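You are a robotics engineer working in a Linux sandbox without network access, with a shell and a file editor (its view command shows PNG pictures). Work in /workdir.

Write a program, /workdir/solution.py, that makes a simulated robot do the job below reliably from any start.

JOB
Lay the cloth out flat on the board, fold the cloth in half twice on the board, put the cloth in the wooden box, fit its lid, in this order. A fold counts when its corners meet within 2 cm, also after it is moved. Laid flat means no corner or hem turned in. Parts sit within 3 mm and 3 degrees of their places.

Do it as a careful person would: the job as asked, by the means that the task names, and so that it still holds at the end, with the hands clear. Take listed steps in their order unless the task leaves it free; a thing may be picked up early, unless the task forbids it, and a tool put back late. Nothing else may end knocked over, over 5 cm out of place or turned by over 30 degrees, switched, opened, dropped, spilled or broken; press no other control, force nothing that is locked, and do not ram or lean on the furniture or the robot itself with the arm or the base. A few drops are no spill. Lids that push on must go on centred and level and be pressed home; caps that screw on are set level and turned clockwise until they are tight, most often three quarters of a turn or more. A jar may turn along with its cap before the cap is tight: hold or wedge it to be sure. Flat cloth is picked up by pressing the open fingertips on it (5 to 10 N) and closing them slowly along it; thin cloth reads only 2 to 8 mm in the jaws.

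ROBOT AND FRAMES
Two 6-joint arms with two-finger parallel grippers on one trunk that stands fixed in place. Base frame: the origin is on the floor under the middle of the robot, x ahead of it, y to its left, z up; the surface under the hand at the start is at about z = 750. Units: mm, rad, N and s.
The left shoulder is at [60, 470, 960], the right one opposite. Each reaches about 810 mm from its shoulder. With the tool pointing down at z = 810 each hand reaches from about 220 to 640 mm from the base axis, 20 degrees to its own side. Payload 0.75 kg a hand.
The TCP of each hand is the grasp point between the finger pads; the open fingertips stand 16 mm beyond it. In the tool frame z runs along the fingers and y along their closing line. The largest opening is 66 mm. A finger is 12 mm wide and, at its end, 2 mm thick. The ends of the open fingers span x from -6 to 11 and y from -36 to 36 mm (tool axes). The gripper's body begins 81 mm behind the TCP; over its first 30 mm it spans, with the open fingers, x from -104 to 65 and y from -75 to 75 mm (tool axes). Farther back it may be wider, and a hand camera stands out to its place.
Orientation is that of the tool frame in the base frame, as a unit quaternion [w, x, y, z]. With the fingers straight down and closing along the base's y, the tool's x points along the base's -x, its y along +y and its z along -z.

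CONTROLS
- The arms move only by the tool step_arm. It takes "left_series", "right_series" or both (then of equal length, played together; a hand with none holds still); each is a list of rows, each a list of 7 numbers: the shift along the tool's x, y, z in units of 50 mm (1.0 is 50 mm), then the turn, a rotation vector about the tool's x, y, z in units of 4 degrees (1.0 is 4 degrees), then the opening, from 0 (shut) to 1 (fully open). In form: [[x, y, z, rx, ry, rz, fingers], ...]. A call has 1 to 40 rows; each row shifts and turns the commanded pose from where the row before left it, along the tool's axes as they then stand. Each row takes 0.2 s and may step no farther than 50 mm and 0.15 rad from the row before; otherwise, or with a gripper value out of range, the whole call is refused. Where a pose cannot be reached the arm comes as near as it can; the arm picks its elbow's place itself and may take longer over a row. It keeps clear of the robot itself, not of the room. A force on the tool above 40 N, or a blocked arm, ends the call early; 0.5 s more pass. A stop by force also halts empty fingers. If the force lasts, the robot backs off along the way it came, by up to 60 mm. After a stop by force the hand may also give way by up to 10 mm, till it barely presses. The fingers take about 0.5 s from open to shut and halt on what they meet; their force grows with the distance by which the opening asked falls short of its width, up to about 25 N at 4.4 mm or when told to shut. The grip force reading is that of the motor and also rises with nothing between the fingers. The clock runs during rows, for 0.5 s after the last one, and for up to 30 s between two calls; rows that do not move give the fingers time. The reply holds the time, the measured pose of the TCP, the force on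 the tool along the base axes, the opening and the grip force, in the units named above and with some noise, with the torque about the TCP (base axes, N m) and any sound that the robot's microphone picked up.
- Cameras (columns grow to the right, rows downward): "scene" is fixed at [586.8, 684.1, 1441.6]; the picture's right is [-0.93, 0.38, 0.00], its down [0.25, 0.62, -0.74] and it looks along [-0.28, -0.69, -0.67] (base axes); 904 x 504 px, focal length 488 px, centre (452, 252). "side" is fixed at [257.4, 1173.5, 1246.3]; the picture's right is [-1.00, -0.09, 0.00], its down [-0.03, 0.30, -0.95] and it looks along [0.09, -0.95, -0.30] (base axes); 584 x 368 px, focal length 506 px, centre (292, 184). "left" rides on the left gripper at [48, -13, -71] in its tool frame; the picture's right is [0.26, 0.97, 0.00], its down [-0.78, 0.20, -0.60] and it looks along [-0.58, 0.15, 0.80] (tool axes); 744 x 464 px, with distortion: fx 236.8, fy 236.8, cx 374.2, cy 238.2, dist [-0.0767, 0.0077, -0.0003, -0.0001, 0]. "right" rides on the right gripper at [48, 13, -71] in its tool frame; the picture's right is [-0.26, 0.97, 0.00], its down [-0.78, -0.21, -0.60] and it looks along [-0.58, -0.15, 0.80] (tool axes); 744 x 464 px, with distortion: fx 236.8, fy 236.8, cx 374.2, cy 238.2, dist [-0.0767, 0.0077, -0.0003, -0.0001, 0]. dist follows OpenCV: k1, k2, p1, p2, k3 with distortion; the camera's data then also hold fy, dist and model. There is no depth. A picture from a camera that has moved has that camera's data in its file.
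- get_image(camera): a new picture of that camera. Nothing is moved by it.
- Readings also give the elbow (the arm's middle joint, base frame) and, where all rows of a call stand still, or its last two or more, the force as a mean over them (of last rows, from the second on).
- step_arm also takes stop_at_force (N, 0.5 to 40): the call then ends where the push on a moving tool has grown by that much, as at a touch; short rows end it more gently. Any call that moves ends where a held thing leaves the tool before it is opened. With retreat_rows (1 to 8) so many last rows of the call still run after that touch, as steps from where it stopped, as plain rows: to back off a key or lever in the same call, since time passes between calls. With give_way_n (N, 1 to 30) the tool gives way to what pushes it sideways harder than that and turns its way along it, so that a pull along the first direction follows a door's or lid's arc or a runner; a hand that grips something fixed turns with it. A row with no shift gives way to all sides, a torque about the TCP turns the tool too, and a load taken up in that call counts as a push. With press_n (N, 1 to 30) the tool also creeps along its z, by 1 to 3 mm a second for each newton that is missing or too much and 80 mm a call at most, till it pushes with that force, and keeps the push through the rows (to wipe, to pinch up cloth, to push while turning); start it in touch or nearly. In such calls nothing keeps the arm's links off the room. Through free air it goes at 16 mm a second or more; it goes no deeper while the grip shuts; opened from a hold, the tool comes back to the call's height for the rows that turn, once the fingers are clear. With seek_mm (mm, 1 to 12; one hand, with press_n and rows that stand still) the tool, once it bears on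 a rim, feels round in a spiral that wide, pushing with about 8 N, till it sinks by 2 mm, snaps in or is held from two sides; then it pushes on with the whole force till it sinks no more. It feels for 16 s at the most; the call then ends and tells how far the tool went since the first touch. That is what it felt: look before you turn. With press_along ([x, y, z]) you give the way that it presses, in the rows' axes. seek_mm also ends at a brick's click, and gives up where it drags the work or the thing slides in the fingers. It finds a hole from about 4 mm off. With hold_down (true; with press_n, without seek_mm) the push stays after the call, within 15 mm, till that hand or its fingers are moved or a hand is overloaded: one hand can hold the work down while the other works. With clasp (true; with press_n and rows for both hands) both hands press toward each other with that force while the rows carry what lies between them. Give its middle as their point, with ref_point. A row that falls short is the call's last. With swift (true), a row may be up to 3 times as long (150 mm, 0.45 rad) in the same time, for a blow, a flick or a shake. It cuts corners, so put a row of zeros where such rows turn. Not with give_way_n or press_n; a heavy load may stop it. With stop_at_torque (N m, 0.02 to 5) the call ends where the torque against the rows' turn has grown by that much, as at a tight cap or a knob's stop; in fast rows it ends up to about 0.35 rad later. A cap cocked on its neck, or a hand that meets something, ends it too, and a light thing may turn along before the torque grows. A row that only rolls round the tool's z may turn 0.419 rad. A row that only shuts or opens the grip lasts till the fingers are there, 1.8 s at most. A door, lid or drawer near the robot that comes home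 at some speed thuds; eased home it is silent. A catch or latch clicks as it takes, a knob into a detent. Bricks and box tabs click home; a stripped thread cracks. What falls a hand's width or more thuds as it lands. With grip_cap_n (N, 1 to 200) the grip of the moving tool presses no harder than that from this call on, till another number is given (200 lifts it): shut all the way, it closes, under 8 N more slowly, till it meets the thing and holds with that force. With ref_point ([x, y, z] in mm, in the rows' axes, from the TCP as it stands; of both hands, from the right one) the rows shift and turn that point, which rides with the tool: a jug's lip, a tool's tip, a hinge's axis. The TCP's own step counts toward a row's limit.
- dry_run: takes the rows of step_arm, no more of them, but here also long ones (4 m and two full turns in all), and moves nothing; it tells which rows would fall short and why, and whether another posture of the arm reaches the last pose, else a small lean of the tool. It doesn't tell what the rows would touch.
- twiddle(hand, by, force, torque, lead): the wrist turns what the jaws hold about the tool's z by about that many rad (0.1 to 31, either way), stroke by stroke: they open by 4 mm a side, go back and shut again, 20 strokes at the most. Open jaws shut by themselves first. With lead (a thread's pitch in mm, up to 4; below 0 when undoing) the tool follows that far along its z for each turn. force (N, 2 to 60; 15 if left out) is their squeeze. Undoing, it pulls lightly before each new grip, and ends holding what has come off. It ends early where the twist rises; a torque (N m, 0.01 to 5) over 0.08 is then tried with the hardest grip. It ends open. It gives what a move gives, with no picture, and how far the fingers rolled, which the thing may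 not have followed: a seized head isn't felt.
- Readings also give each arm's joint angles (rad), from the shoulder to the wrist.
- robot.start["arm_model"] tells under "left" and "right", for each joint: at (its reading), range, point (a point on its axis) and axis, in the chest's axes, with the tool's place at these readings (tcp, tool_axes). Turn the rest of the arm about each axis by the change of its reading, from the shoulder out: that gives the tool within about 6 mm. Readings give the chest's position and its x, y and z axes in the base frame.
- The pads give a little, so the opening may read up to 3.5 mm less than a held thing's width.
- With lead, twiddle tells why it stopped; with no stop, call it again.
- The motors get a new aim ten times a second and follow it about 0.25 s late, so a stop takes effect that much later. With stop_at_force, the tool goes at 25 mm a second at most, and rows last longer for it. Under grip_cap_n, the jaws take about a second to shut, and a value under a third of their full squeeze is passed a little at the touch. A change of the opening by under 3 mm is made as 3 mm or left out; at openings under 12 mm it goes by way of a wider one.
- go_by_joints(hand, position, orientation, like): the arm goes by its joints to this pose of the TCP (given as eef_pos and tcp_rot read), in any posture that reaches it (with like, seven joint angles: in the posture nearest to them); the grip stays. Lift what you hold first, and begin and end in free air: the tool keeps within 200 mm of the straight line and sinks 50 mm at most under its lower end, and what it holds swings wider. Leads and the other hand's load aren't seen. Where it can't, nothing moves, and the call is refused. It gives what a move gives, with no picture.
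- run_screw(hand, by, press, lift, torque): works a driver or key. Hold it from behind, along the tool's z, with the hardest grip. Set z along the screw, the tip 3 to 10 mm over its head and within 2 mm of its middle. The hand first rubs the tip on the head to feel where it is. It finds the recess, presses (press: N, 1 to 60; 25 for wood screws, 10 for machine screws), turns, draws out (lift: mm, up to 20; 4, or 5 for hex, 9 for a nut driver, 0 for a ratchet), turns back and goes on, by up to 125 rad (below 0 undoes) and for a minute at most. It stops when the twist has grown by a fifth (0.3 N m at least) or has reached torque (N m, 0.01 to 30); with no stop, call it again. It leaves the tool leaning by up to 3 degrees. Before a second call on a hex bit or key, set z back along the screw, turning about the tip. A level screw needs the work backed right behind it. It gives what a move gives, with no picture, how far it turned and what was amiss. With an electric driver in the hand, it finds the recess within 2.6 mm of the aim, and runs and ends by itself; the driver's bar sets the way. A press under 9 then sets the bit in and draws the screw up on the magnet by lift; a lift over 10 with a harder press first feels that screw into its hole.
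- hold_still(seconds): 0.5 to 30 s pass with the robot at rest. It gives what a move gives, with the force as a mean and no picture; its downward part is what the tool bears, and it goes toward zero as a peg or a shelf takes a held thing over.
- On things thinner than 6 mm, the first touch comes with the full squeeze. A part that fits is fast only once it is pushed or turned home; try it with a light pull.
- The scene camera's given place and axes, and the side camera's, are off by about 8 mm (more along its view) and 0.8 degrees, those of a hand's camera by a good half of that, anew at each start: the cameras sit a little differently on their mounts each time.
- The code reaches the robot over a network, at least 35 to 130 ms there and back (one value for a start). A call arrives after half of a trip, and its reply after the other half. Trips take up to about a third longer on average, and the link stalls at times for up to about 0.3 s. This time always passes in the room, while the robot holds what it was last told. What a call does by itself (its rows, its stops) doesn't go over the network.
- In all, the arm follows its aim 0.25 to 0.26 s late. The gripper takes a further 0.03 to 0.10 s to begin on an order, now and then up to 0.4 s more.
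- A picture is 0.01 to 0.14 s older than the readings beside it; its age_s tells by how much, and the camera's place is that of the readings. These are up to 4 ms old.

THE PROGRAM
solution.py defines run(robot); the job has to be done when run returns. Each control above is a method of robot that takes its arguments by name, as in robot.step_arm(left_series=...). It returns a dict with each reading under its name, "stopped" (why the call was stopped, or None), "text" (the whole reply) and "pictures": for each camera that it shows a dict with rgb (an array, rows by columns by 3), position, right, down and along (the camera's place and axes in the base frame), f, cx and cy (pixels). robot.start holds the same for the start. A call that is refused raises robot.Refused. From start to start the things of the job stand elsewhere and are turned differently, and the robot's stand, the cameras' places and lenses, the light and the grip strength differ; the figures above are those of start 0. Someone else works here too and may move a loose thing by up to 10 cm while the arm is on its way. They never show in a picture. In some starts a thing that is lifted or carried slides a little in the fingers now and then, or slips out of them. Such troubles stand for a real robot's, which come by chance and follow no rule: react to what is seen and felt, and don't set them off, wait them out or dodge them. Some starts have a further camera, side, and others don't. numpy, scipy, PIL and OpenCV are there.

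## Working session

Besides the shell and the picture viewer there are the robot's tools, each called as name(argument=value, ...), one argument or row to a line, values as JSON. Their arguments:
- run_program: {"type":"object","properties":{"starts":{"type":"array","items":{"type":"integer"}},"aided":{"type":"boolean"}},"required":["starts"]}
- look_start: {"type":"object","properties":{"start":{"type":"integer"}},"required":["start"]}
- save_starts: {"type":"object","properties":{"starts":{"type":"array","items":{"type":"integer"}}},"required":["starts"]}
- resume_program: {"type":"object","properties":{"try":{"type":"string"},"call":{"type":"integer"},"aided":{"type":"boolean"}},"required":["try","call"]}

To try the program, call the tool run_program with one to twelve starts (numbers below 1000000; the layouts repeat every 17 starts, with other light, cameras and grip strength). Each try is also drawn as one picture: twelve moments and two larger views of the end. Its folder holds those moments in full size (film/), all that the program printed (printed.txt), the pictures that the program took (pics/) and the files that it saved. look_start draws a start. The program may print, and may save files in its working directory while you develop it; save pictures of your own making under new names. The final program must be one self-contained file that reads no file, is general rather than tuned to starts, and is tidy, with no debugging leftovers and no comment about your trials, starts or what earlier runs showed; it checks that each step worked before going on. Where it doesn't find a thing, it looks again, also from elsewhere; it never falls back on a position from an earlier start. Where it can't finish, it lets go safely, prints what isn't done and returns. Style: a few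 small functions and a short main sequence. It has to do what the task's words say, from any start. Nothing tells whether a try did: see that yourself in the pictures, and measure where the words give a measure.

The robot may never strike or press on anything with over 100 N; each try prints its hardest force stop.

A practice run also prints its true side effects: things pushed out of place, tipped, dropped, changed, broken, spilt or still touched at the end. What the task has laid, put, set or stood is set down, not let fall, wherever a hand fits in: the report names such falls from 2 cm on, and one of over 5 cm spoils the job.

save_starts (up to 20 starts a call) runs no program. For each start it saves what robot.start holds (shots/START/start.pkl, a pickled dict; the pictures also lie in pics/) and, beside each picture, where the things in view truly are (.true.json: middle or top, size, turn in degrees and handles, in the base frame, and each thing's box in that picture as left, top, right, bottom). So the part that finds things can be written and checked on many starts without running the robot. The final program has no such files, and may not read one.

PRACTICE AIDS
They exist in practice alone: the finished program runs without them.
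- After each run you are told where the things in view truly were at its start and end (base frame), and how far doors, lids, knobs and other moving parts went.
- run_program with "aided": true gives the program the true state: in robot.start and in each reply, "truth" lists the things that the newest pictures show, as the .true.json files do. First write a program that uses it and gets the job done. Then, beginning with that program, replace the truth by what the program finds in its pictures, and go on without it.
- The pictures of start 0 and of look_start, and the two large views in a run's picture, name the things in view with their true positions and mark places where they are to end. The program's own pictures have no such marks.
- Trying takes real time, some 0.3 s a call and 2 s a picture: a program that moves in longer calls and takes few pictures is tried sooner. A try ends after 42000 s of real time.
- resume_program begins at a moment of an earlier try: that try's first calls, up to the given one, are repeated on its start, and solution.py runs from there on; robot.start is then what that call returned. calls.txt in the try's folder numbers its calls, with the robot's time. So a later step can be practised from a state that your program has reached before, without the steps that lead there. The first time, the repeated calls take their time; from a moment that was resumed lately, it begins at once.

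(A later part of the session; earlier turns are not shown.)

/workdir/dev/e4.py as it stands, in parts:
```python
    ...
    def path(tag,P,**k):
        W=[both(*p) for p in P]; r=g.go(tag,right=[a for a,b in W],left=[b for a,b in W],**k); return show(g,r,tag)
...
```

```bash
cd /workdir; mkdir -p src; cat > src/a_head.py <<'E'
"""Spread a cloth on the board, fold it twice, put it in the wooden box and fit the lid.

Lengths are in mm and angles in rad, in the base frame. A hand's pose is the point between
its fingertips and the tool's rotation matrix.
"""
from collections import namedtuple
from itertools import permutations, product

import cv2
import numpy as np
from scipy import ndimage
from scipy.optimize import least_squares
from scipy.spatial.transform import Rotation

BOARD, BOARD_HEIGHT = 420.0, 6.0
CLOTH = 300.0
BOX, BOX_HEIGHT, BOX_FLOOR = 216.0, 45.0, 6.0
LID_HEIGHT, KNOB_HEIGHT = 14.0, 44.0
UPPER_ARM, FOREARM, HAND, FINGER = np.array([59.55, 0.0, 300.0]), 300.0, 215.7, 16.0
X, Y, UP = np.eye(3)
DEG, QUARTER = np.pi / 180, np.pi / 2

Square = namedtuple("Square", "centre yaw")
Step = namedtuple("Step", "tip rot opening", defaults=(None, None, None))


class Trouble(Exception):
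    """A step could not be done as planned."""


# ---------------------------------------------------------------- geometry

def turn(vector):
    return cv2.Rodrigues(np.asarray(vector, float))[0]


def turn_between(first, second):
    return Rotation.from_matrix(first.T @ second).as_rotvec()


def length(vectors):
    return np.linalg.norm(vectors, axis=-1)


def heading(angle):
    return np.array([np.cos(angle), np.sin(angle), 0.0])


def bearing(vector):
    return np.arctan2(vector[1], vector[0])


def wrap(angle, period=2 * np.pi):
    return (angle + period / 2) % period - period / 2


def pointing(yaw, lean=0.0, toward=None):
    """Fingers down with the camera facing yaw; the fingertips lean toward a bearing."""
    axis = heading((yaw if toward is None else toward) - QUARTER)
    return turn(axis * lean) @ turn(UP * yaw) @ np.diag([-1.0, 1.0, -1.0])


E
cat > src/b_arm.py <<'E'
# ---------------------------------------------------------------- arms

class Arm:
    """Kinematics of one arm, with the errors of its joints, its foot and its camera."""

    SPREAD = np.r_[np.array([1, .5, .5, 3, 3, 4]) * DEG, 6, 4, 3, 6, 6, 6, [.5 * DEG] * 3, .01, 2, 2]

    def __init__(self, name, reading):
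        self.name, self.side = name, 1 if name == "left" else -1
        self.shoulder = np.array([60.0, 470.0 * self.side, 960.0])
        self.error = np.zeros(len(self.SPREAD))
        self.opening, self.lag = 1.0, np.zeros(6)
        self.read(reading)
        self.aim = self.forward(self.joints)

    def read(self, reading):
        self.joints = np.delete(reading[self.name + "_joint angles"], 2)
        self.joints[[0, 3, 5]] *= -self.side
        self.width = reading[self.name + "_width"]
        self.squeeze = reading[self.name + "_grasp_force"]

    def forward(self, q):
        upper = turn(UP * q[0]) @ turn(Y * q[1])
        fore = upper @ turn(Y * (q[2] - QUARTER))
        rot = fore @ turn(X * q[3]) @ turn(Y * q[4]) @ turn(X * q[5]) @ turn(Y * QUARTER)
        return self.shoulder + upper @ UPPER_ARM + fore[:, 0] * FOREARM + rot[:, 2] * HAND, rot

    def pose(self, joints=None):
        """The true pose at these joint readings."""
        tip, rot = self.forward((self.joints if joints is None else joints) + self.error[:6])
        return tip + self.error[6:9], rot

    def solve(self, tip, rot):
        """The joint readings at a true pose; NaN where it is too far."""
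        wrist = tip - self.error[6:9] - rot[:, 2] * HAND - self.shoulder
        out, far, upper = length(wrist[:2]), length(wrist), length(UPPER_ARM)
        if far > upper + FOREARM:
            return np.full(6, np.nan)
        lean = np.arctan2(out, wrist[2])
        lean -= np.arccos((upper ** 2 + far ** 2 - FOREARM ** 2) / (2 * upper * far))
        dip = np.arctan2(upper * np.cos(lean) - wrist[2], out - upper * np.sin(lean))
        lean -= np.arctan2(UPPER_ARM[0], UPPER_ARM[2])
        m = (turn(UP * bearing(wrist)) @ turn(Y * dip)).T @ rot @ turn(-Y * QUARTER)
        return np.array([bearing(wrist), lean, dip - lean + QUARTER, np.arctan2(m[1, 0], -m[2, 0]),
                         np.arccos(m[0, 0]), np.arctan2(m[0, 1], m[0, 2])]) - self.error[:6]

    def reaches(self, tip, rot):
        """Whether the joints allow a pose and the hand keeps off the robot's base plate."""
        q = self.solve(tip, rot)
        body = tip + np.array([(x, y * side, z) for side in (1, -1) for x, y, z in (
            (0, 40, 0), (0, 68, -80), (-30, 76, -97), (30, 76, -97), (-104, 25, -100), (68, 25, -90))]) @ rot.T
        over_plate = (body[:, 0] < 178) & (abs(body[:, 1]) < 660) & (body[:, 2] < 842)
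        return bool(q[1] < 1.17 and .2 < q[2] < 2.9 and abs(q[3]) < 1.9 and .25 < q[4] < 2.12
                    and abs(q[5]) < 2.85 and not over_plate.any())

    def step_to(self, tip, yaw, opening=None, lean=0.0):
        """A step to tip with the fingers as upright as the arm's reach allows."""
        for angle in np.arange(lean, 86 * DEG, 3 * DEG):
            rot = pointing(yaw, angle, bearing(tip - self.shoulder))
            if self.reaches(tip, rot):
                return Step(tip, rot, opening)
        raise Trouble(f"the {self.name} hand does not reach {np.round(tip)}")

    def view(self, picture, joints=None):
        """A picture of this hand's camera, placed where the camera truly is."""
        tip, rot = self.pose(joints)
        place, axes = self.mount
        return View(picture, tip + rot @ (place + self.error[9:12]),
                    rot @ turn(self.error[12:15]) @ axes, self.error[15:])


E
cat > src/c_view.py <<'E'
# ---------------------------------------------------------------- pictures

def camera_axes(picture):
    axes = np.column_stack([picture[key] for key in ("right", "down", "along")])
    return Rotation.from_matrix(axes).as_matrix()


def developed(picture):
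    return dict(picture, smooth=cv2.GaussianBlur(picture["rgb"].astype(np.float32), (0, 0), .7) + 4)


def warmth(colours):
    """Clearly positive on wood and on the board, clearly negative on the blue table."""
    return np.log(colours[..., 0] / colours[..., 2])


class View:
    """A picture with the place, axes and lens of its camera."""

    def __init__(self, picture, place, axes, lens_error=(0, 0, 0)):
        self.image, self.place, self.axes = picture["smooth"], place, axes
        self.focal = np.array([picture["f"], picture.get("fy", picture["f"])]) * (1 + lens_error[0])
        self.middle = np.array([picture["cx"], picture["cy"]]) - .5 + lens_error[1:]
        self.distortion = np.array(picture.get("dist", np.zeros(5)), float)

    def pixels(self, points):
        seen = (points - self.place) @ self.axes
        x, y = np.moveaxis(seen[..., :2] / np.maximum(seen[..., 2:], 1.0), -1, 0)
        k1, k2, p1, p2, k3 = self.distortion
        r2 = np.minimum(x * x + y * y, 9)
        scale = 1 + r2 * (k1 + r2 * (k2 + r2 * k3)) + 2 * (p1 * y + p2 * x) * (r2 < 9)
        return np.stack([x * scale + p2 * r2, y * scale + p1 * r2], -1) * self.focal + self.middle

    def colours(self, pixels):
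        """Colours at a 2-D array of pixels; black outside the picture."""
        pixels = np.clip(pixels, -9, 4000).astype(np.float32)
        return cv2.remap(self.image, pixels, None, cv2.INTER_LINEAR, borderValue=(4, 4, 4))


def slab_outline(square, size, height, eye):
    """Points on the outline of a square slab as seen from eye, and the outline's direction there."""
    points, ways = [], []
    for out in (heading(square.yaw + k * QUARTER) for k in range(4)):
        middle, way = square.centre + out * size / 2, np.cross(UP, out)
        middle = middle - UP * height * ((eye - middle) @ out > 0)
        points += [middle + way * size * share for share in np.linspace(-.46, .46, 24)]
        ways += [way] * 24
    return np.array(points), np.array(ways)


def find_edges(view, points, ways, reach):
    """Where brown first gives way to blue across an expected outline: found, pixels, normals."""
    pixels = view.pixels(points)
    along = view.pixels(points + ways) - pixels
    normals = along[:, ::-1] * [-1, 1] / (length(along)[:, None] + 1e-9)
    offsets = np.arange(-reach - 3, reach + 3.1, .5)
    colours = view.colours(pixels[:, None] + offsets[:, None] * normals[:, None])
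    warm, tint = warmth(colours), colours[..., 0] - colours[..., 2]
    crossing = (warm[:, :-12] > .3) & (warm[:, 12:] < -.17)
    crossing &= np.arange(crossing.shape[1]) < crossing.argmax(1)[:, None] + 12
    fall = (tint[:, 4:-8] - tint[:, 8:-4]) * crossing
    first = fall.argmax(1)
    profile = np.take_along_axis(tint, first[:, None] + np.arange(13), 1)
    brown = np.clip((profile - profile[:, -1:]) / (profile[:, :1] - profile[:, -1:] + 1e-6), 0, 1)
    shift = offsets[first] + (brown.sum(1) - .5) / 2
    return fall.max(1) > 3, pixels + shift[:, None] * normals, normals


def fit_outlines(model, size, reaches, extra=lambda: ()):
    """Fit the size unknowns of model, which gives (view, points, ways) for each picture.

    The unknowns are in units of their expected spread. Gives them and the edge points that agree.
    """
    def misses(x):
        return np.concatenate([((view.pixels(points) - pixels) * normals).sum(1)[found]
                               for (view, points, _), (found, pixels, normals) in zip(model(x), edges)])

    def cost(x):
        miss = misses(x) * 8 / reach
        return np.r_[np.sign(miss) * np.sqrt(np.log1p(miss ** 2)), extra(), x]

    x = np.zeros(size)
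    for reach in reaches:
        edges = [find_edges(*outline, reach) for outline in model(x)]
        x = least_squares(cost, x, max_nfev=12).x
    return x, int((abs(misses(x)) < 1.5).sum())


def ground(centre, yaw, half, pitch):
    """A level grid of points; its first index runs along yaw and its second to the left of that."""
    line = np.arange(-half, half + 1, pitch, dtype=float)
    return centre + line[:, None, None] * heading(yaw) + line[:, None] * heading(yaw + QUARTER)


def find_square(view, around, half, size, allowed=lambda points: True):
    """The square of this size that is most brown within and most blue around, and its score."""
    best, inner = (-np.inf, None), int(size / 5) | 1
    for yaw in np.arange(0, 90, 3) * DEG:
        points = ground(around, yaw, half, 5)
        colours = view.colours(view.pixels(points))
        brown = (warmth(colours) > .3) & (colours[..., 0] > 1.12 * colours[..., 1]) & allowed(points)
        blue = (warmth(colours) < -.17).astype(float)
        rim = [ndimage.uniform_filter(blue, n) * n * n for n in (inner + 6, inner)]
        score = ndimage.uniform_filter(brown - blue, inner) + .5 * (rim[0] - rim[1]) / (12 * inner + 36)
        if score.max() > best[0]:
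            best = score.max(), Square(points.reshape(-1, 3)[score.argmax()], yaw)
    return best


def fingertip_pixels(views, expected):
    """The end of each open finger: the top of what is dark and grey in all these pictures."""
    grey = np.all([(abs(warmth(view.image)) < .3) & (view.image.max(2) < 120) for view in views], 0)
    parts = ndimage.label(ndimage.binary_opening(grey, iterations=1))[0]
    found = []
    for column, row in expected.astype(int) - 45:
        window = parts[row:row + 90, column:column + 90]
        rows, columns = np.nonzero(window == np.bincount(window.ravel(), minlength=2)[1:].argmax() + 1)
        found.append([column + columns[rows <= rows.min() + 1].mean(), row + rows.min()]
                     if len(rows) else [np.nan] * 2)
    return np.array(found)


E
cat > tmp/cal5.py <<'E'
import sys,pickle,time; sys.path.insert(0,'/workdir')
for f in 'a_head b_arm c_view'.split(): exec(open(f'src/{f}.py').read())
np.set_printoptions(precision=2,suppress=True,linewidth=200)
out=pickle.load(open('tmp/calfit.pkl','rb'))
ENDS=np.array([[6.3,-36,0],[6.3,36,0]])
for s in (0,5,10,14):
  D=pickle.load(open(f'runs/007_start{s}/cal.pkl','rb')); st=D['start']; b=[t for t in st['truth'] if t['name']=='board'][0]
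  p=developed(st['pictures']['scene']); print(find_square(View(p,p['position'],camera_axes(p)),np.array([400,-150,746.]),800,BOARD),b)
  board=Square(np.array(b['top']),b['yaw']*DEG)
  for h in ('left','right'):
    arm=Arm(h,st); tip,rot=arm.pose(); pic=st['pictures'][h]; arm.mount=rot.T@(pic['position']-tip),rot.T@camera_axes(pic)
    shots=[]
    for d in D['data']:
        if d['h']==h and d['r'][h+'_width']>60: arm.read(d['r']); shots.append((developed(d['pic']),arm.joints))
    def model(x):
        arm.error=x*arm.SPREAD
        return [(v,*slab_outline(board,BOARD,6,v.place)) for v in (arm.view(*s) for s in use)]
    use=shots; t=time.time(); x,n=fit_outlines(model,18,(45,25,10,4)); model(x); full=arm.error.copy()
    v=arm.view(*shots[0]); tip,rot=arm.pose(shots[0][1]); U=fingertip_pixels([arm.view(*s) for s in shots[:5]],v.pixels(tip+ENDS@rot.T))
    E=[least_squares(lambda e:v.pixels(tip+rot@[*e,0])-u,[0,0]).x for u in U]
    print(s,h,n,'%.0fs'%(time.time()-t),'lens',full[15:],'base',full[6:9],'tips',np.ravel(E))
    Q=[arm.solve(*arm.step_to(board.centre+[a,arm.side*c,0],-arm.side*y)[:2]) for a in (-130,130) for c in (130,300) for y in (0,1.5)]; T=np.array([arm.pose(q)[0] for q in Q])
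    for k in (0,5):
        use=shots[k:k+5]; x,n=fit_outlines(model,18,(45,25,10,4)); model(x); print('      5 views',n,'max tip err',abs(np.array([arm.pose(q)[0] for q in Q])-T).max(0))
E
python3 tmp/cal5.py
```

```text
(np.float64(1.3309652537485575), Square(centre=array([378.17, -88.77, 746.  ]), yaw=np.float64(1.5184364492350666))) {'name': 'board', 'top': [398.0, -69.0, 750.0], 'size': [410.0, 410.0], 'yaw': -91.0}
0 left 1322 6s lens [-0.    0.01 -0.49] base [-12.8   -1.88  -0.66] tips [  6.46 -37.45   5.59  43.14]
      5 views 270 max tip err [5.02 1.24 6.38]
      5 views 259 max tip err [1.18 0.87 0.74]Traceback (most recent call last):
  File "/workdir/tmp/cal5.py", line 20, in <module>
    E=[least_squares(lambda e:v.pixels(tip+rot@[*e,0])-u,[0,0]).x for u in U]
       ~~~~~~~~~~~~~^^^^^^^^^^^^^^^^^^^^^^^^^^^^^^^^^^^^^^^^^^^
    return func(*args, **kwargs)
    raise ValueError("Residuals are not finite in the initial point.")
ValueError: Residuals are not finite in the initial point.
```

```bash
cd /workdir; python3 - <<'E'
s=open('src/c_view.py').read()
s=s.replace('''    """The end of each open finger: the top of what is dark and grey in all these pictures."""
    grey = np.all([(abs(warmth(view.image)) < .3) & (view.image.max(2) < 120) for view in views], 0)
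    parts = ndimage.label(ndimage.binary_opening(grey, iterations=1))[0]
''','''    """The end of each open finger: the top of what stays colourless in all these pictures."""
    colour = np.mean([np.ptp(view.image, axis=2) for view in views], 0)
    parts = ndimage.label(ndimage.binary_opening(colour < .5 * np.median(colour[:150])))[0]
''')
open('src/c_view.py','w').write(s)
E
python3 tmp/cal5.py
```

```text
(np.float64(1.3309652537485575), Square(centre=array([378.17, -88.77, 746.  ]), yaw=np.float64(1.5184364492350666))) {'name': 'board', 'top': [398.0, -69.0, 750.0], 'size': [410.0, 410.0], 'yaw': -91.0}
0 left 1322 6s lens [-0.    0.01 -0.49] base [-12.8   -1.88  -0.66] tips [  8.21 -35.36   8.32  34.25]
      5 views 270 max tip err [5.02 1.24 6.38]
      5 views 259 max tip err [1.18 0.87 0.74]
0 right 1244 6s lens [ 0.   -0.68 -1.61] base [-1.45  0.94  1.49] tips [  9.44 -33.11   8.05  37.61]
      5 views 255 max tip err [3.39 3.87 6.35]
      5 views 251 max tip err [0.38 1.41 2.91]
(np.float64(1.2838146167557931), Square(centre=array([435.35, -55.79, 746.  ]), yaw=np.float64(0.10471975511965978))) {'name': 'board', 'top': [431.0, -74.0, 745.0], 'size': [410.0, 410.0], 'yaw': -85.0}
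5 left 1134 7s lens [-0.01  0.47 -1.28] base [-14.67   2.02   1.38] tips [  5.51 -40.12   7.01  34.76]
      5 views 250 max tip err [1.32 1.67 3.56]
      5 views 232 max tip err [1.67 1.53 1.47]
5 right 1127 6s lens [-0.   -0.39  1.02] base [7.1  0.09 0.09] tips [  6.58 -36.14   6.49  37.29]
      5 views 191 max tip err [2.08 1.89 3.74]
      5 views 240 max tip err [1.44 0.32 0.56]
(np.float64(1.2970805808954595), Square(centre=array([411.8 , -23.07, 746.  ]), yaw=np.float64(0.10471975511965978))) {'name': 'board', 'top': [402.0, -34.0, 741.0], 'size': [410.0, 410.0], 'yaw': -83.0}
10 left 1230 6s lens [ 0.   -0.6  -0.37] base [8.12 4.38 0.83] tips [  8.56 -35.67   7.96  33.16]
      5 views 272 max tip err [0.61 1.45 0.6 ]
      5 views 248 max tip err [1.05 0.76 1.61]
10 right 1343 7s lens [-0.    0.79  0.19] base [-5.11 -2.16 -1.29] tips [  7.84 -34.78   7.63  35.62]
      5 views 252 max tip err [0.95 1.19 4.09]
      5 views 291 max tip err [1.3  0.47 4.04]
(np.float64(1.2578889456852322), Square(centre=array([ 437.05, -111.89,  746.  ]), yaw=np.float64(1.5184364492350666))) {'name': 'board', 'top': [450.0, -93.0, 754.0], 'size': [410.0, 410.0], 'yaw': -93.0}
14 left 1357 6s lens [-0.   -0.24 -0.86] base [4.09 1.63 1.88] tips [  7.72 -37.22   8.1   33.7 ]
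      5 views 267 max tip err [1.2  0.87 0.19]
      5 views 255 max tip err [0.77 1.37 0.78]
14 right 1339 6s lens [-0.    0.21 -1.14] base [ 3.6  -0.98  2.33] tips [  9.6  -32.82   8.47  35.42]
      5 views 235 max tip err [4.14 2.14 4.81]
      5 views 227 max tip err [1.57 0.47 1.4 ]
```

```bash
cd /workdir; python3 - <<'E'
s=open('src/c_view.py').read()
i=s.index('def fingertip_pixels')
s=s[:i]+'''def fingertip_pixels(views, expected):
    """The inner end of each open finger: the peak of what stays colourless in all these pictures."""
    colour = np.mean([np.ptp(view.image, axis=2) for view in views], 0)
    parts = ndimage.label(colour < .45 * np.median(colour[:150]))[0]
    across = (expected[1] - expected[0]) / length(expected[1] - expected[0])
    found = []
    for (column, row), inward in zip(expected.astype(int) - 45, (across, -across)):
        window = parts[row:row + 90, column:column + 90]
        finger = np.argwhere(window == np.bincount(window.ravel(), minlength=2)[1:].argmax() + 1)[:, ::-1]
        if not len(finger):
            return None
        found.append(finger[(finger @ (across[::-1] * [1, -1] + .7 * inward)).argmax()] + (column, row))
    return np.array(found)


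'''
open('src/c_view.py','w').write(s)
E
sed -i 's/for k in (0,5):/for k in ():/' tmp/cal5.py; python3 tmp/cal5.py | grep tips
```

```text
0 left 1322 6s lens [-0.    0.01 -0.49] base [-12.8   -1.88  -0.66] tips [  8.37 -33.15   8.17  33.72]
0 right 1244 6s lens [ 0.   -0.68 -1.61] base [-1.45  0.94  1.49] tips [  8.77 -32.41   8.51  34.11]
5 left 1134 7s lens [-0.01  0.47 -1.28] base [-14.67   2.02   1.38] tips [  6.47 -33.27   6.4   34.25]
5 right 1127 7s lens [-0.   -0.39  1.02] base [7.1  0.09 0.09] tips [  6.34 -35.26   6.46  33.97]
10 left 1230 6s lens [ 0.   -0.6  -0.37] base [8.12 4.38 0.83] tips [  8.58 -33.87   7.8   32.58]
10 right 1343 7s lens [-0.    0.79  0.19] base [-5.11 -2.16 -1.29] tips [  7.74 -34.38   7.7   33.39]
14 left 1357 6s lens [-0.   -0.24 -0.86] base [4.09 1.63 1.88] tips [  8.21 -33.5    7.88  32.92]
14 right 1339 6s lens [-0.    0.21 -1.14] base [ 3.6  -0.98  2.33] tips [  8.92 -32.26   8.59  33.27]
```

```bash
cd /workdir; python3 - <<'E'
s=open('src/b_arm.py').read()
s=s.replace('''        self.opening, self.lag = 1.0, np.zeros(6)
        self.read(reading)
        self.aim = self.forward(self.joints)
''','''        self.read(reading)
        self.aim, self.lead, self.opening = None, np.zeros(6), 1.0
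        self.goal = Step(*self.pose())
        picture = reading["pictures"][name]
        self.mount = (self.goal.rot.T @ (picture["position"] - self.goal.tip),
                      self.goal.rot.T @ camera_axes(picture))
''')
open('src/b_arm.py','w').write(s)
E
cat > src/d_rig.py <<'E'
# ---------------------------------------------------------------- moving

class Rig:
    """The robot: moves both arms together and takes pictures."""

    STICTION = np.array([.15, .6, .6, .3, .3, .3]) * DEG

    def __init__(self, robot):
        self.robot = robot
        self.arms = self.left, self.right = [Arm(name, robot.start) for name in ("left", "right")]
        self.scene_error, self.board = np.zeros(6), None

    def picture(self, camera):
        return developed(self.robot.get_image(camera=camera)["pictures"][camera])

    def scene(self, picture=None):
        picture = picture or self.picture("scene")
        return View(picture, picture["position"] + self.scene_error[:3],
                    turn(self.scene_error[3:]) @ camera_axes(picture))

    def look(self, arm):
        return arm.view(self.picture(arm.name))

    def read(self, reading):
        for arm in (self.left, self.right):
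            arm.read(reading)
        return reading["stopped"]

    def anchor(self, arm):
        """Rows count from the commanded pose: make that the pose at which the hand stands."""
        arm.aim, arm.lead = arm.joints, np.zeros(6)
        tip, rot = arm.forward(arm.aim)
        like = np.insert(arm.aim * np.where([1, 0, 0, 1, 0, 1], -arm.side, 1), 2, 0)
        try:
            self.read(self.robot.go_by_joints(
                hand=arm.name, position=(tip - rot[:, 2] * FINGER).tolist(), like=like.tolist(),
                orientation=np.roll(Rotation.from_matrix(rot).as_quat(), 1).tolist()))
        except self.robot.Refused as refusal:
            print("going on from the pose as read:", refusal)

    def move(self, paths, speed=220.0, **options):
        """Take each hand along its steps, all in time with each other. Gives why it stopped early."""
        for arm in paths:
            if arm.aim is None:
                self.anchor(arm)
        rows = {arm: [] for arm in paths}
        for steps in zip_longest(*paths.values(), fillvalue=Step()):
            legs = [(arm.aim, arm.head_for(step)) for arm, step in zip(paths, steps)]
            count = max(arm.rows_needed(*leg, speed) for arm, leg in zip(paths, legs))
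            for arm, leg in zip(paths, legs):
                rows[arm] += arm.rows(*leg, count)
        for first in range(0, len(rows[arm]), 40):
            series = {arm.name + "_series": rows[arm][first:first + 40] for arm in paths}
            if stopped := self.read(self.robot.step_arm(**series, **options)):
                for arm in paths:
                    arm.aim, arm.goal = None, Step(*arm.pose())
                return stopped
        return None

    def settle(self, arms, within=1.5, tries=3):
        """Lead the joints on against their friction till the hands are at their goals."""
        for _ in range(tries):
            late = [arm for arm in arms if length(arm.goal.tip - arm.pose()[0]) > within]
            if not late:
                return
            for arm in late:
                miss = arm.solve(*arm.goal[:2]) - arm.joints
                ahead = np.sign(miss) * np.maximum((arm.lead + miss) * np.sign(miss), self.STICTION)
                arm.lead = np.clip(np.where(abs(miss) > .08 * DEG, ahead, arm.lead), -3 * DEG, 3 * DEG)
            self.move({arm: [Step()] for arm in late})

    def grip(self, arms, opening):
        self.move({arm: [Step(opening=opening)] for arm in arms})


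def on_board(board, ahead, left, up=0.0):
    """A point given from the middle of the board, along its sides."""
    return board.centre + turn(UP * board.yaw) @ np.array([ahead, left, up], float)


def calibrate(rig):
    """Find the board, and fit the errors of the arms and cameras to its edges seen from many sides."""
    scene = rig.picture("scene")
    score, rough = find_square(rig.scene(scene), np.array([400.0, -150.0, 746.0]), 850, BOARD)
    if score < .7:
        raise Trouble("the board is not in view")
    rough = Square(rough.centre, wrap(rough.yaw + 20 * DEG, QUARTER) - 20 * DEG)
    rig.arms = [arm for arm in rig.arms if length(rough.centre - arm.shoulder) < 900]
    shots = []
    for ahead, out, up, yaw, lean in ((-60, 230, 260, 30, -10), (-90, 190, 150, -10, -5), (0, 330, 230, 85, 5),
                                      (90, 270, 190, 130, 5), (40, 200, 290, 80, -5)):
        rig.move({arm: [arm.step_to(on_board(rough, ahead, out * arm.side, up),
                                    rough.yaw - yaw * DEG * arm.side, 1.0, lean * DEG), Step(), Step()]
                  for arm in rig.arms})
        shots += [(arm, rig.picture(arm.name), arm.joints) for arm in rig.arms]

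    def finger_ends(arm):
        picture, joints = next(shot[1:] for shot in shots if shot[0] is arm)
        tip, rot = arm.pose(joints)
        return arm.view(picture, joints).pixels(tip + np.array([[8, -33.4, 0], [8, 33.4, 0]]) @ rot.T)

    def finger_misses():
        return 2 * np.ravel([finger_ends(arm) - seen for arm, seen in ends.items() if seen is not None])

    def model(x):
        rig.board = Square(rough.centre + x[:3] * 25, rough.yaw + x[3] * 3 * DEG)
        rig.scene_error = x[4:10] * np.repeat([10, .8 * DEG], 3)
        for arm, error in zip(rig.arms, x[10:].reshape(len(rig.arms), -1)):
            arm.error = error * Arm.SPREAD
        views = [rig.scene(scene)] + [arm.view(picture, joints) for arm, picture, joints in shots]
        return [(view, *slab_outline(rig.board, BOARD, BOARD_HEIGHT, view.place)) for view in views]

    ends = {arm: fingertip_pixels([arm.view(*shot[1:]) for shot in shots if shot[0] is arm], finger_ends(arm))
            for arm in rig.arms}
    x, agreeing = fit_outlines(model, 10 + len(Arm.SPREAD) * len(rig.arms), (45, 25, 10, 4), finger_misses)
    model(x)
    print("calibrated", agreeing, finger_misses())
    if agreeing < 25 * len(shots):
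        raise Trouble("the cameras do not agree on the board")


E
python3 - <<'E'
s=open('/workdir/src/b_arm.py').read()
s=s.replace('''    def view(self, picture''','''    def head_for(self, step):
        """Make a step the new goal; gives the joint angles to command for it."""
        self.goal = Step(*(old if new is None else new for old, new in zip(self.goal[:2], step)))
        self.opening = self.opening if step.opening is None else step.opening
        joints = self.solve(self.goal.tip, self.goal.rot)
        if np.isnan(joints).any():
            raise Trouble(f"the {self.name} hand does not reach {np.round(self.goal.tip)}")
        self.aim = joints + self.lead
        return self.aim

    def rows(self, start, end, count):
        """The rows of step_arm that take the joints evenly from start to end."""
        poses = [self.forward(q) for q in np.linspace(start, end, count + 1)]
        return [[*(a_rot.T @ (b - a - (b_rot - a_rot)[:, 2] * FINGER) / 50).tolist(),
                 *(turn_between(a_rot, b_rot) / (4 * DEG)).tolist(), float(self.opening)]
                for (a, a_rot), (b, b_rot) in zip(poses, poses[1:])]

    def rows_needed(self, start, end, speed):
        rows = np.array(self.rows(start, end, 6))
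        return int(6 * max(length(rows[:, :3]).max() * 250 / speed, length(rows[:, 3:6]).max() / 2)) + 1

    def view(self, picture''')
open('/workdir/src/b_arm.py','w').write(s)
s=open('/workdir/src/a_head.py').read().replace('permutations, product','permutations, product, zip_longest'); open('/workdir/src/a_head.py','w').write(s)
E
cat > dev/spy.py <<'E'
import pickle, time, sys
np.set_printoptions(precision=1, suppress=True, linewidth=220)
class Spy:
    """dev wrapper: logs each call"""
    def __init__(s,robot):
        s.r=robot; s.Refused=robot.Refused; s.start=dict(robot.start); s.T={}; s.n=CALL0; s.t0=time.time(); s.rig=None; s.log=open('log.txt','w'); s.pk=open('views.pkl','wb'); s.t=0; s.marks={}
        s.start['pictures']=dict(s.start.get('pictures',{})); s.note(s.start)
        for h in ('left','right'):
            if h not in s.start['pictures']: s.start['pictures'][h]=s.get_image(camera=h)['pictures'][h]
    def note(s,r):
        for t in r.get('truth',[]): s.T[t['name']]=t
    def where(s):
        f=sys._getframe(2); o=[]
        while f and f.f_code.co_name!='run':
            if f.f_code.co_name not in('move','picture','<listcomp>','<dictcomp>','call','main'): o.append(f.f_code.co_name)
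            f=f.f_back
        return '/'.join(o[::-1])
    def cloth(s):
        t=s.T.get('cloth'); return f"{np.array(t['own_corners']).astype(int).tolist()} open={t['lies_open']} top={t['top_z']}" if t else ''
    def corners(s): return np.array(s.T['cloth']['own_corners'])
    def state(s):
        g=s.rig; return dict(err={a.name:a.error.tolist() for a in (g.left,g.right)},mount={a.name:[m.tolist() for m in a.mount] for a in (g.left,g.right)},scene=g.scene_error.tolist(),board=g.board and [g.board.centre.tolist(),float(g.board.yaw)],arms=[a.name for a in g.arms])
    def get_image(s,camera):
        r=s.r.get_image(camera=camera); s.n+=1; s.note(r); w=s.where(); print(s.n,'pic',camera,w,file=s.log,flush=True)
        if s.rig and s.rig.board:
            p=dict(r['pictures'][camera]); p['rgb']=cv2.imencode('.jpg',p['rgb'],[1,97,cv2.IMWRITE_JPEG_SAMPLING_FACTOR,cv2.IMWRITE_JPEG_SAMPLING_FACTOR_444])[1]
            pickle.dump(dict(n=s.n,cam=camera,where=w,pic=p,q={a.name:a.joints for a in (s.rig.left,s.rig.right)},w={a.name:a.width for a in (s.rig.left,s.rig.right)},T=dict(s.T),state=s.state()),s.pk); s.pk.flush()
        return r
    def __getattr__(s,name):
        def call(**k):
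            r=getattr(s.r,name)(**k); s.n+=1; s.note(r); s.t=r.get('time_s',s.t); o=f"{s.n} {name if name!='step_arm' else ''} {s.where()} t={s.t} {r.get('stopped') or ''}"
            for a in (s.rig.left,s.rig.right):
                if (a.name+'_series' in k or k.get('hand')==a.name) and name!='dry_run':
                    a.read(r); o+=f"\n     {a.name[0]} {a.pose()[0]} e={a.pose()[0]-a.goal.tip} lag={np.degrees(a.aim-a.joints)} F={r[a.name+'_force']} w={a.width} g={a.squeeze}"
            c=s.cloth()
            if c!=s.marks.get('c'): o+='\n     cloth '+c; s.marks['c']=c
            for x in r:
                if 'sound' in x or 'heard' in x: o+=f'\n     {x} {r[x]}'
            print(o,file=s.log,flush=True); return r
        return call
    def say(s,*a):
        print(f'#{s.n} t={s.t} real={time.time()-s.t0:.0f}',*a,s.cloth(),flush=True); print('##',*a,file=s.log,flush=True)
def attach(spy,rig):
    spy.rig=rig
    if STATE and spy.start['time_s']>0:
        for a in (rig.left,rig.right):
            a.error=np.array(STATE['err'][a.name]); a.mount=tuple(np.array(m) for m in STATE['mount'][a.name]); a.goal=Step(*a.pose()); a.opening=0.0 if a.squeeze>2 else a.width/66
        rig.scene_error=np.array(STATE['scene']); rig.board=Square(np.array(STATE['board'][0]),STATE['board'][1]); rig.arms=[a for a in rig.arms if a.name in STATE['arms']]
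    return rig
E
cat > mk.py <<'E'
#!/usr/bin/env python3
"""mk.py exp.py [try call]: src/*.py + spy + exp -> solution.py (state of the calibration taken from that try)"""
import sys,glob,pickle,py_compile,os
os.chdir('/workdir')
def views(d):
    f=open(f'/workdir/runs/{d}/views.pkl','rb')
    while True:
        try: yield pickle.load(f)
        except EOFError: return
if __name__=='__main__':
    st=next(views(sys.argv[2]))['state'] if len(sys.argv)>2 else None
    open('solution.py','w').write(''.join(open(f).read() for f in sorted(glob.glob('src/*.py')))+f'\nSTATE={st!r}\nCALL0={sys.argv[3] if st else 0}\n'+open('dev/spy.py').read()+''.join(open(f).read() for f in sys.argv[1].split('+')))
    py_compile.compile('solution.py',doraise=True); os.system('date')
E
chmod +x mk.py
cat > dev/prim.py <<'E'
def pinch_pose(arm,tip,close,slack=20):
    """closing along the bearing close; least lean"""
    for lean in np.arange(0,46,3)*DEG:
        C=[]
        for off in np.arange(-slack,slack+1,10)*DEG:
            for yaw in (close+off+QUARTER,close+off-QUARTER):
                for s in (1,-1):
                    R=pointing(yaw,lean*s)
                    if all(arm.reaches(tip+UP*z,R) for z in(-10,70)): C.append((abs(off)*4+abs(wrap(yaw-bearing(tip-arm.shoulder))),R))
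        if C: return min(C,key=lambda c:c[0])[1]
    raise Trouble(f'no pinch {arm.name} {tip}')
def yaw_of(R): return bearing(R[:,1])-QUARTER
def xpinch(rig,T,op=.55,depth=10,mode=0):
    for a in T: a.lead=np.zeros(6)
    rig.move({a:[Step(p+UP*70,R,op)] for a,(p,R) in T.items()})
    rig.move({a:[Step(p+UP*22)] for a,(p,R) in T.items()},90); rig.settle(T,2.5,2)
    rig.move({a:[Step(p-UP*depth)] for a,(p,R) in T.items()},60)
    if mode==0: rig.grip(T,0.)
    if mode==1: rig.move({a:[Step(opening=o) for o in (op*.75,op*.5,0)] for a in T})
    rig.robot.say('pinched',[(a.width,a.squeeze) for a in T])
    for a in T: a.lead=np.zeros(6)
def overlook(rig):
    B=rig.board
    rig.move({a:[Step(a.goal.tip+UP*max(0,B.centre[2]+70-a.goal.tip[2])),a.step_to(on_board(B,-40,a.side*260,300),B.yaw-a.side*70*DEG,1.,-10*DEG)] for a in rig.arms})
    return [rig.look(a) for a in rig.arms]+[rig.scene()]
E
cat > dev/e6.py <<'E'
def run(robot):
    spy=Spy(robot); rig=attach(spy,Rig(spy)); calibrate(rig); B=rig.board; L,R=rig.left,rig.right
    spy.say(B,spy.T['board']['top'],spy.T['board']['yaw'],np.degrees(B.yaw))
    cen=np.array(spy.T['cloth']['centre']); cen[2]=B.centre[2]-6
    rig.move({L:[L.step_to(cen+[-30,0,190],0,1.,-25*DEG)],R:[R.step_to(on_board(B,-40,-260,300),B.yaw+70*DEG,1.,-10*DEG)]}); rig.look(L); rig.scene()
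    rig.move({L:[Step(cen+[0,60,170],pointing(-QUARTER,-15*DEG))]}); rig.look(L)
    c=spy.corners(); u=cen-c[3]; u[2]=0; u/=length(u); p=c[3]+turn(UP*25*DEG)@u*20; p[2]=cen[2]
    xpinch(rig,{L:(p,pinch_pose(L,p,bearing(u)+25*DEG))},mode=int(B.centre[2])%2)
    for k,yaw in enumerate((-10,-55,-100)):
        yaw=B.yaw+yaw*DEG; d=heading(B.yaw+100*DEG); end=on_board(B,-50,330); 
        P=lambda s,z: L.step_to(end-d*s+UP*z,yaw)
        rig.move({L:[Step(L.goal.tip+UP*70),P(150,330),P(300,430),P(430,420)]}); spy.say('hang',L.width,L.squeeze); rig.look(R); rig.scene()
        rig.move({L:[P(430,390),P(330,350),P(230,290),P(140,210),P(70,125),P(25,60),P(0,15)]},150); spy.say('laid'); rig.look(R); rig.scene()
E
./mk.py dev/prim.py+dev/e6.py
```

```text
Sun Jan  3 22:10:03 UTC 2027
```

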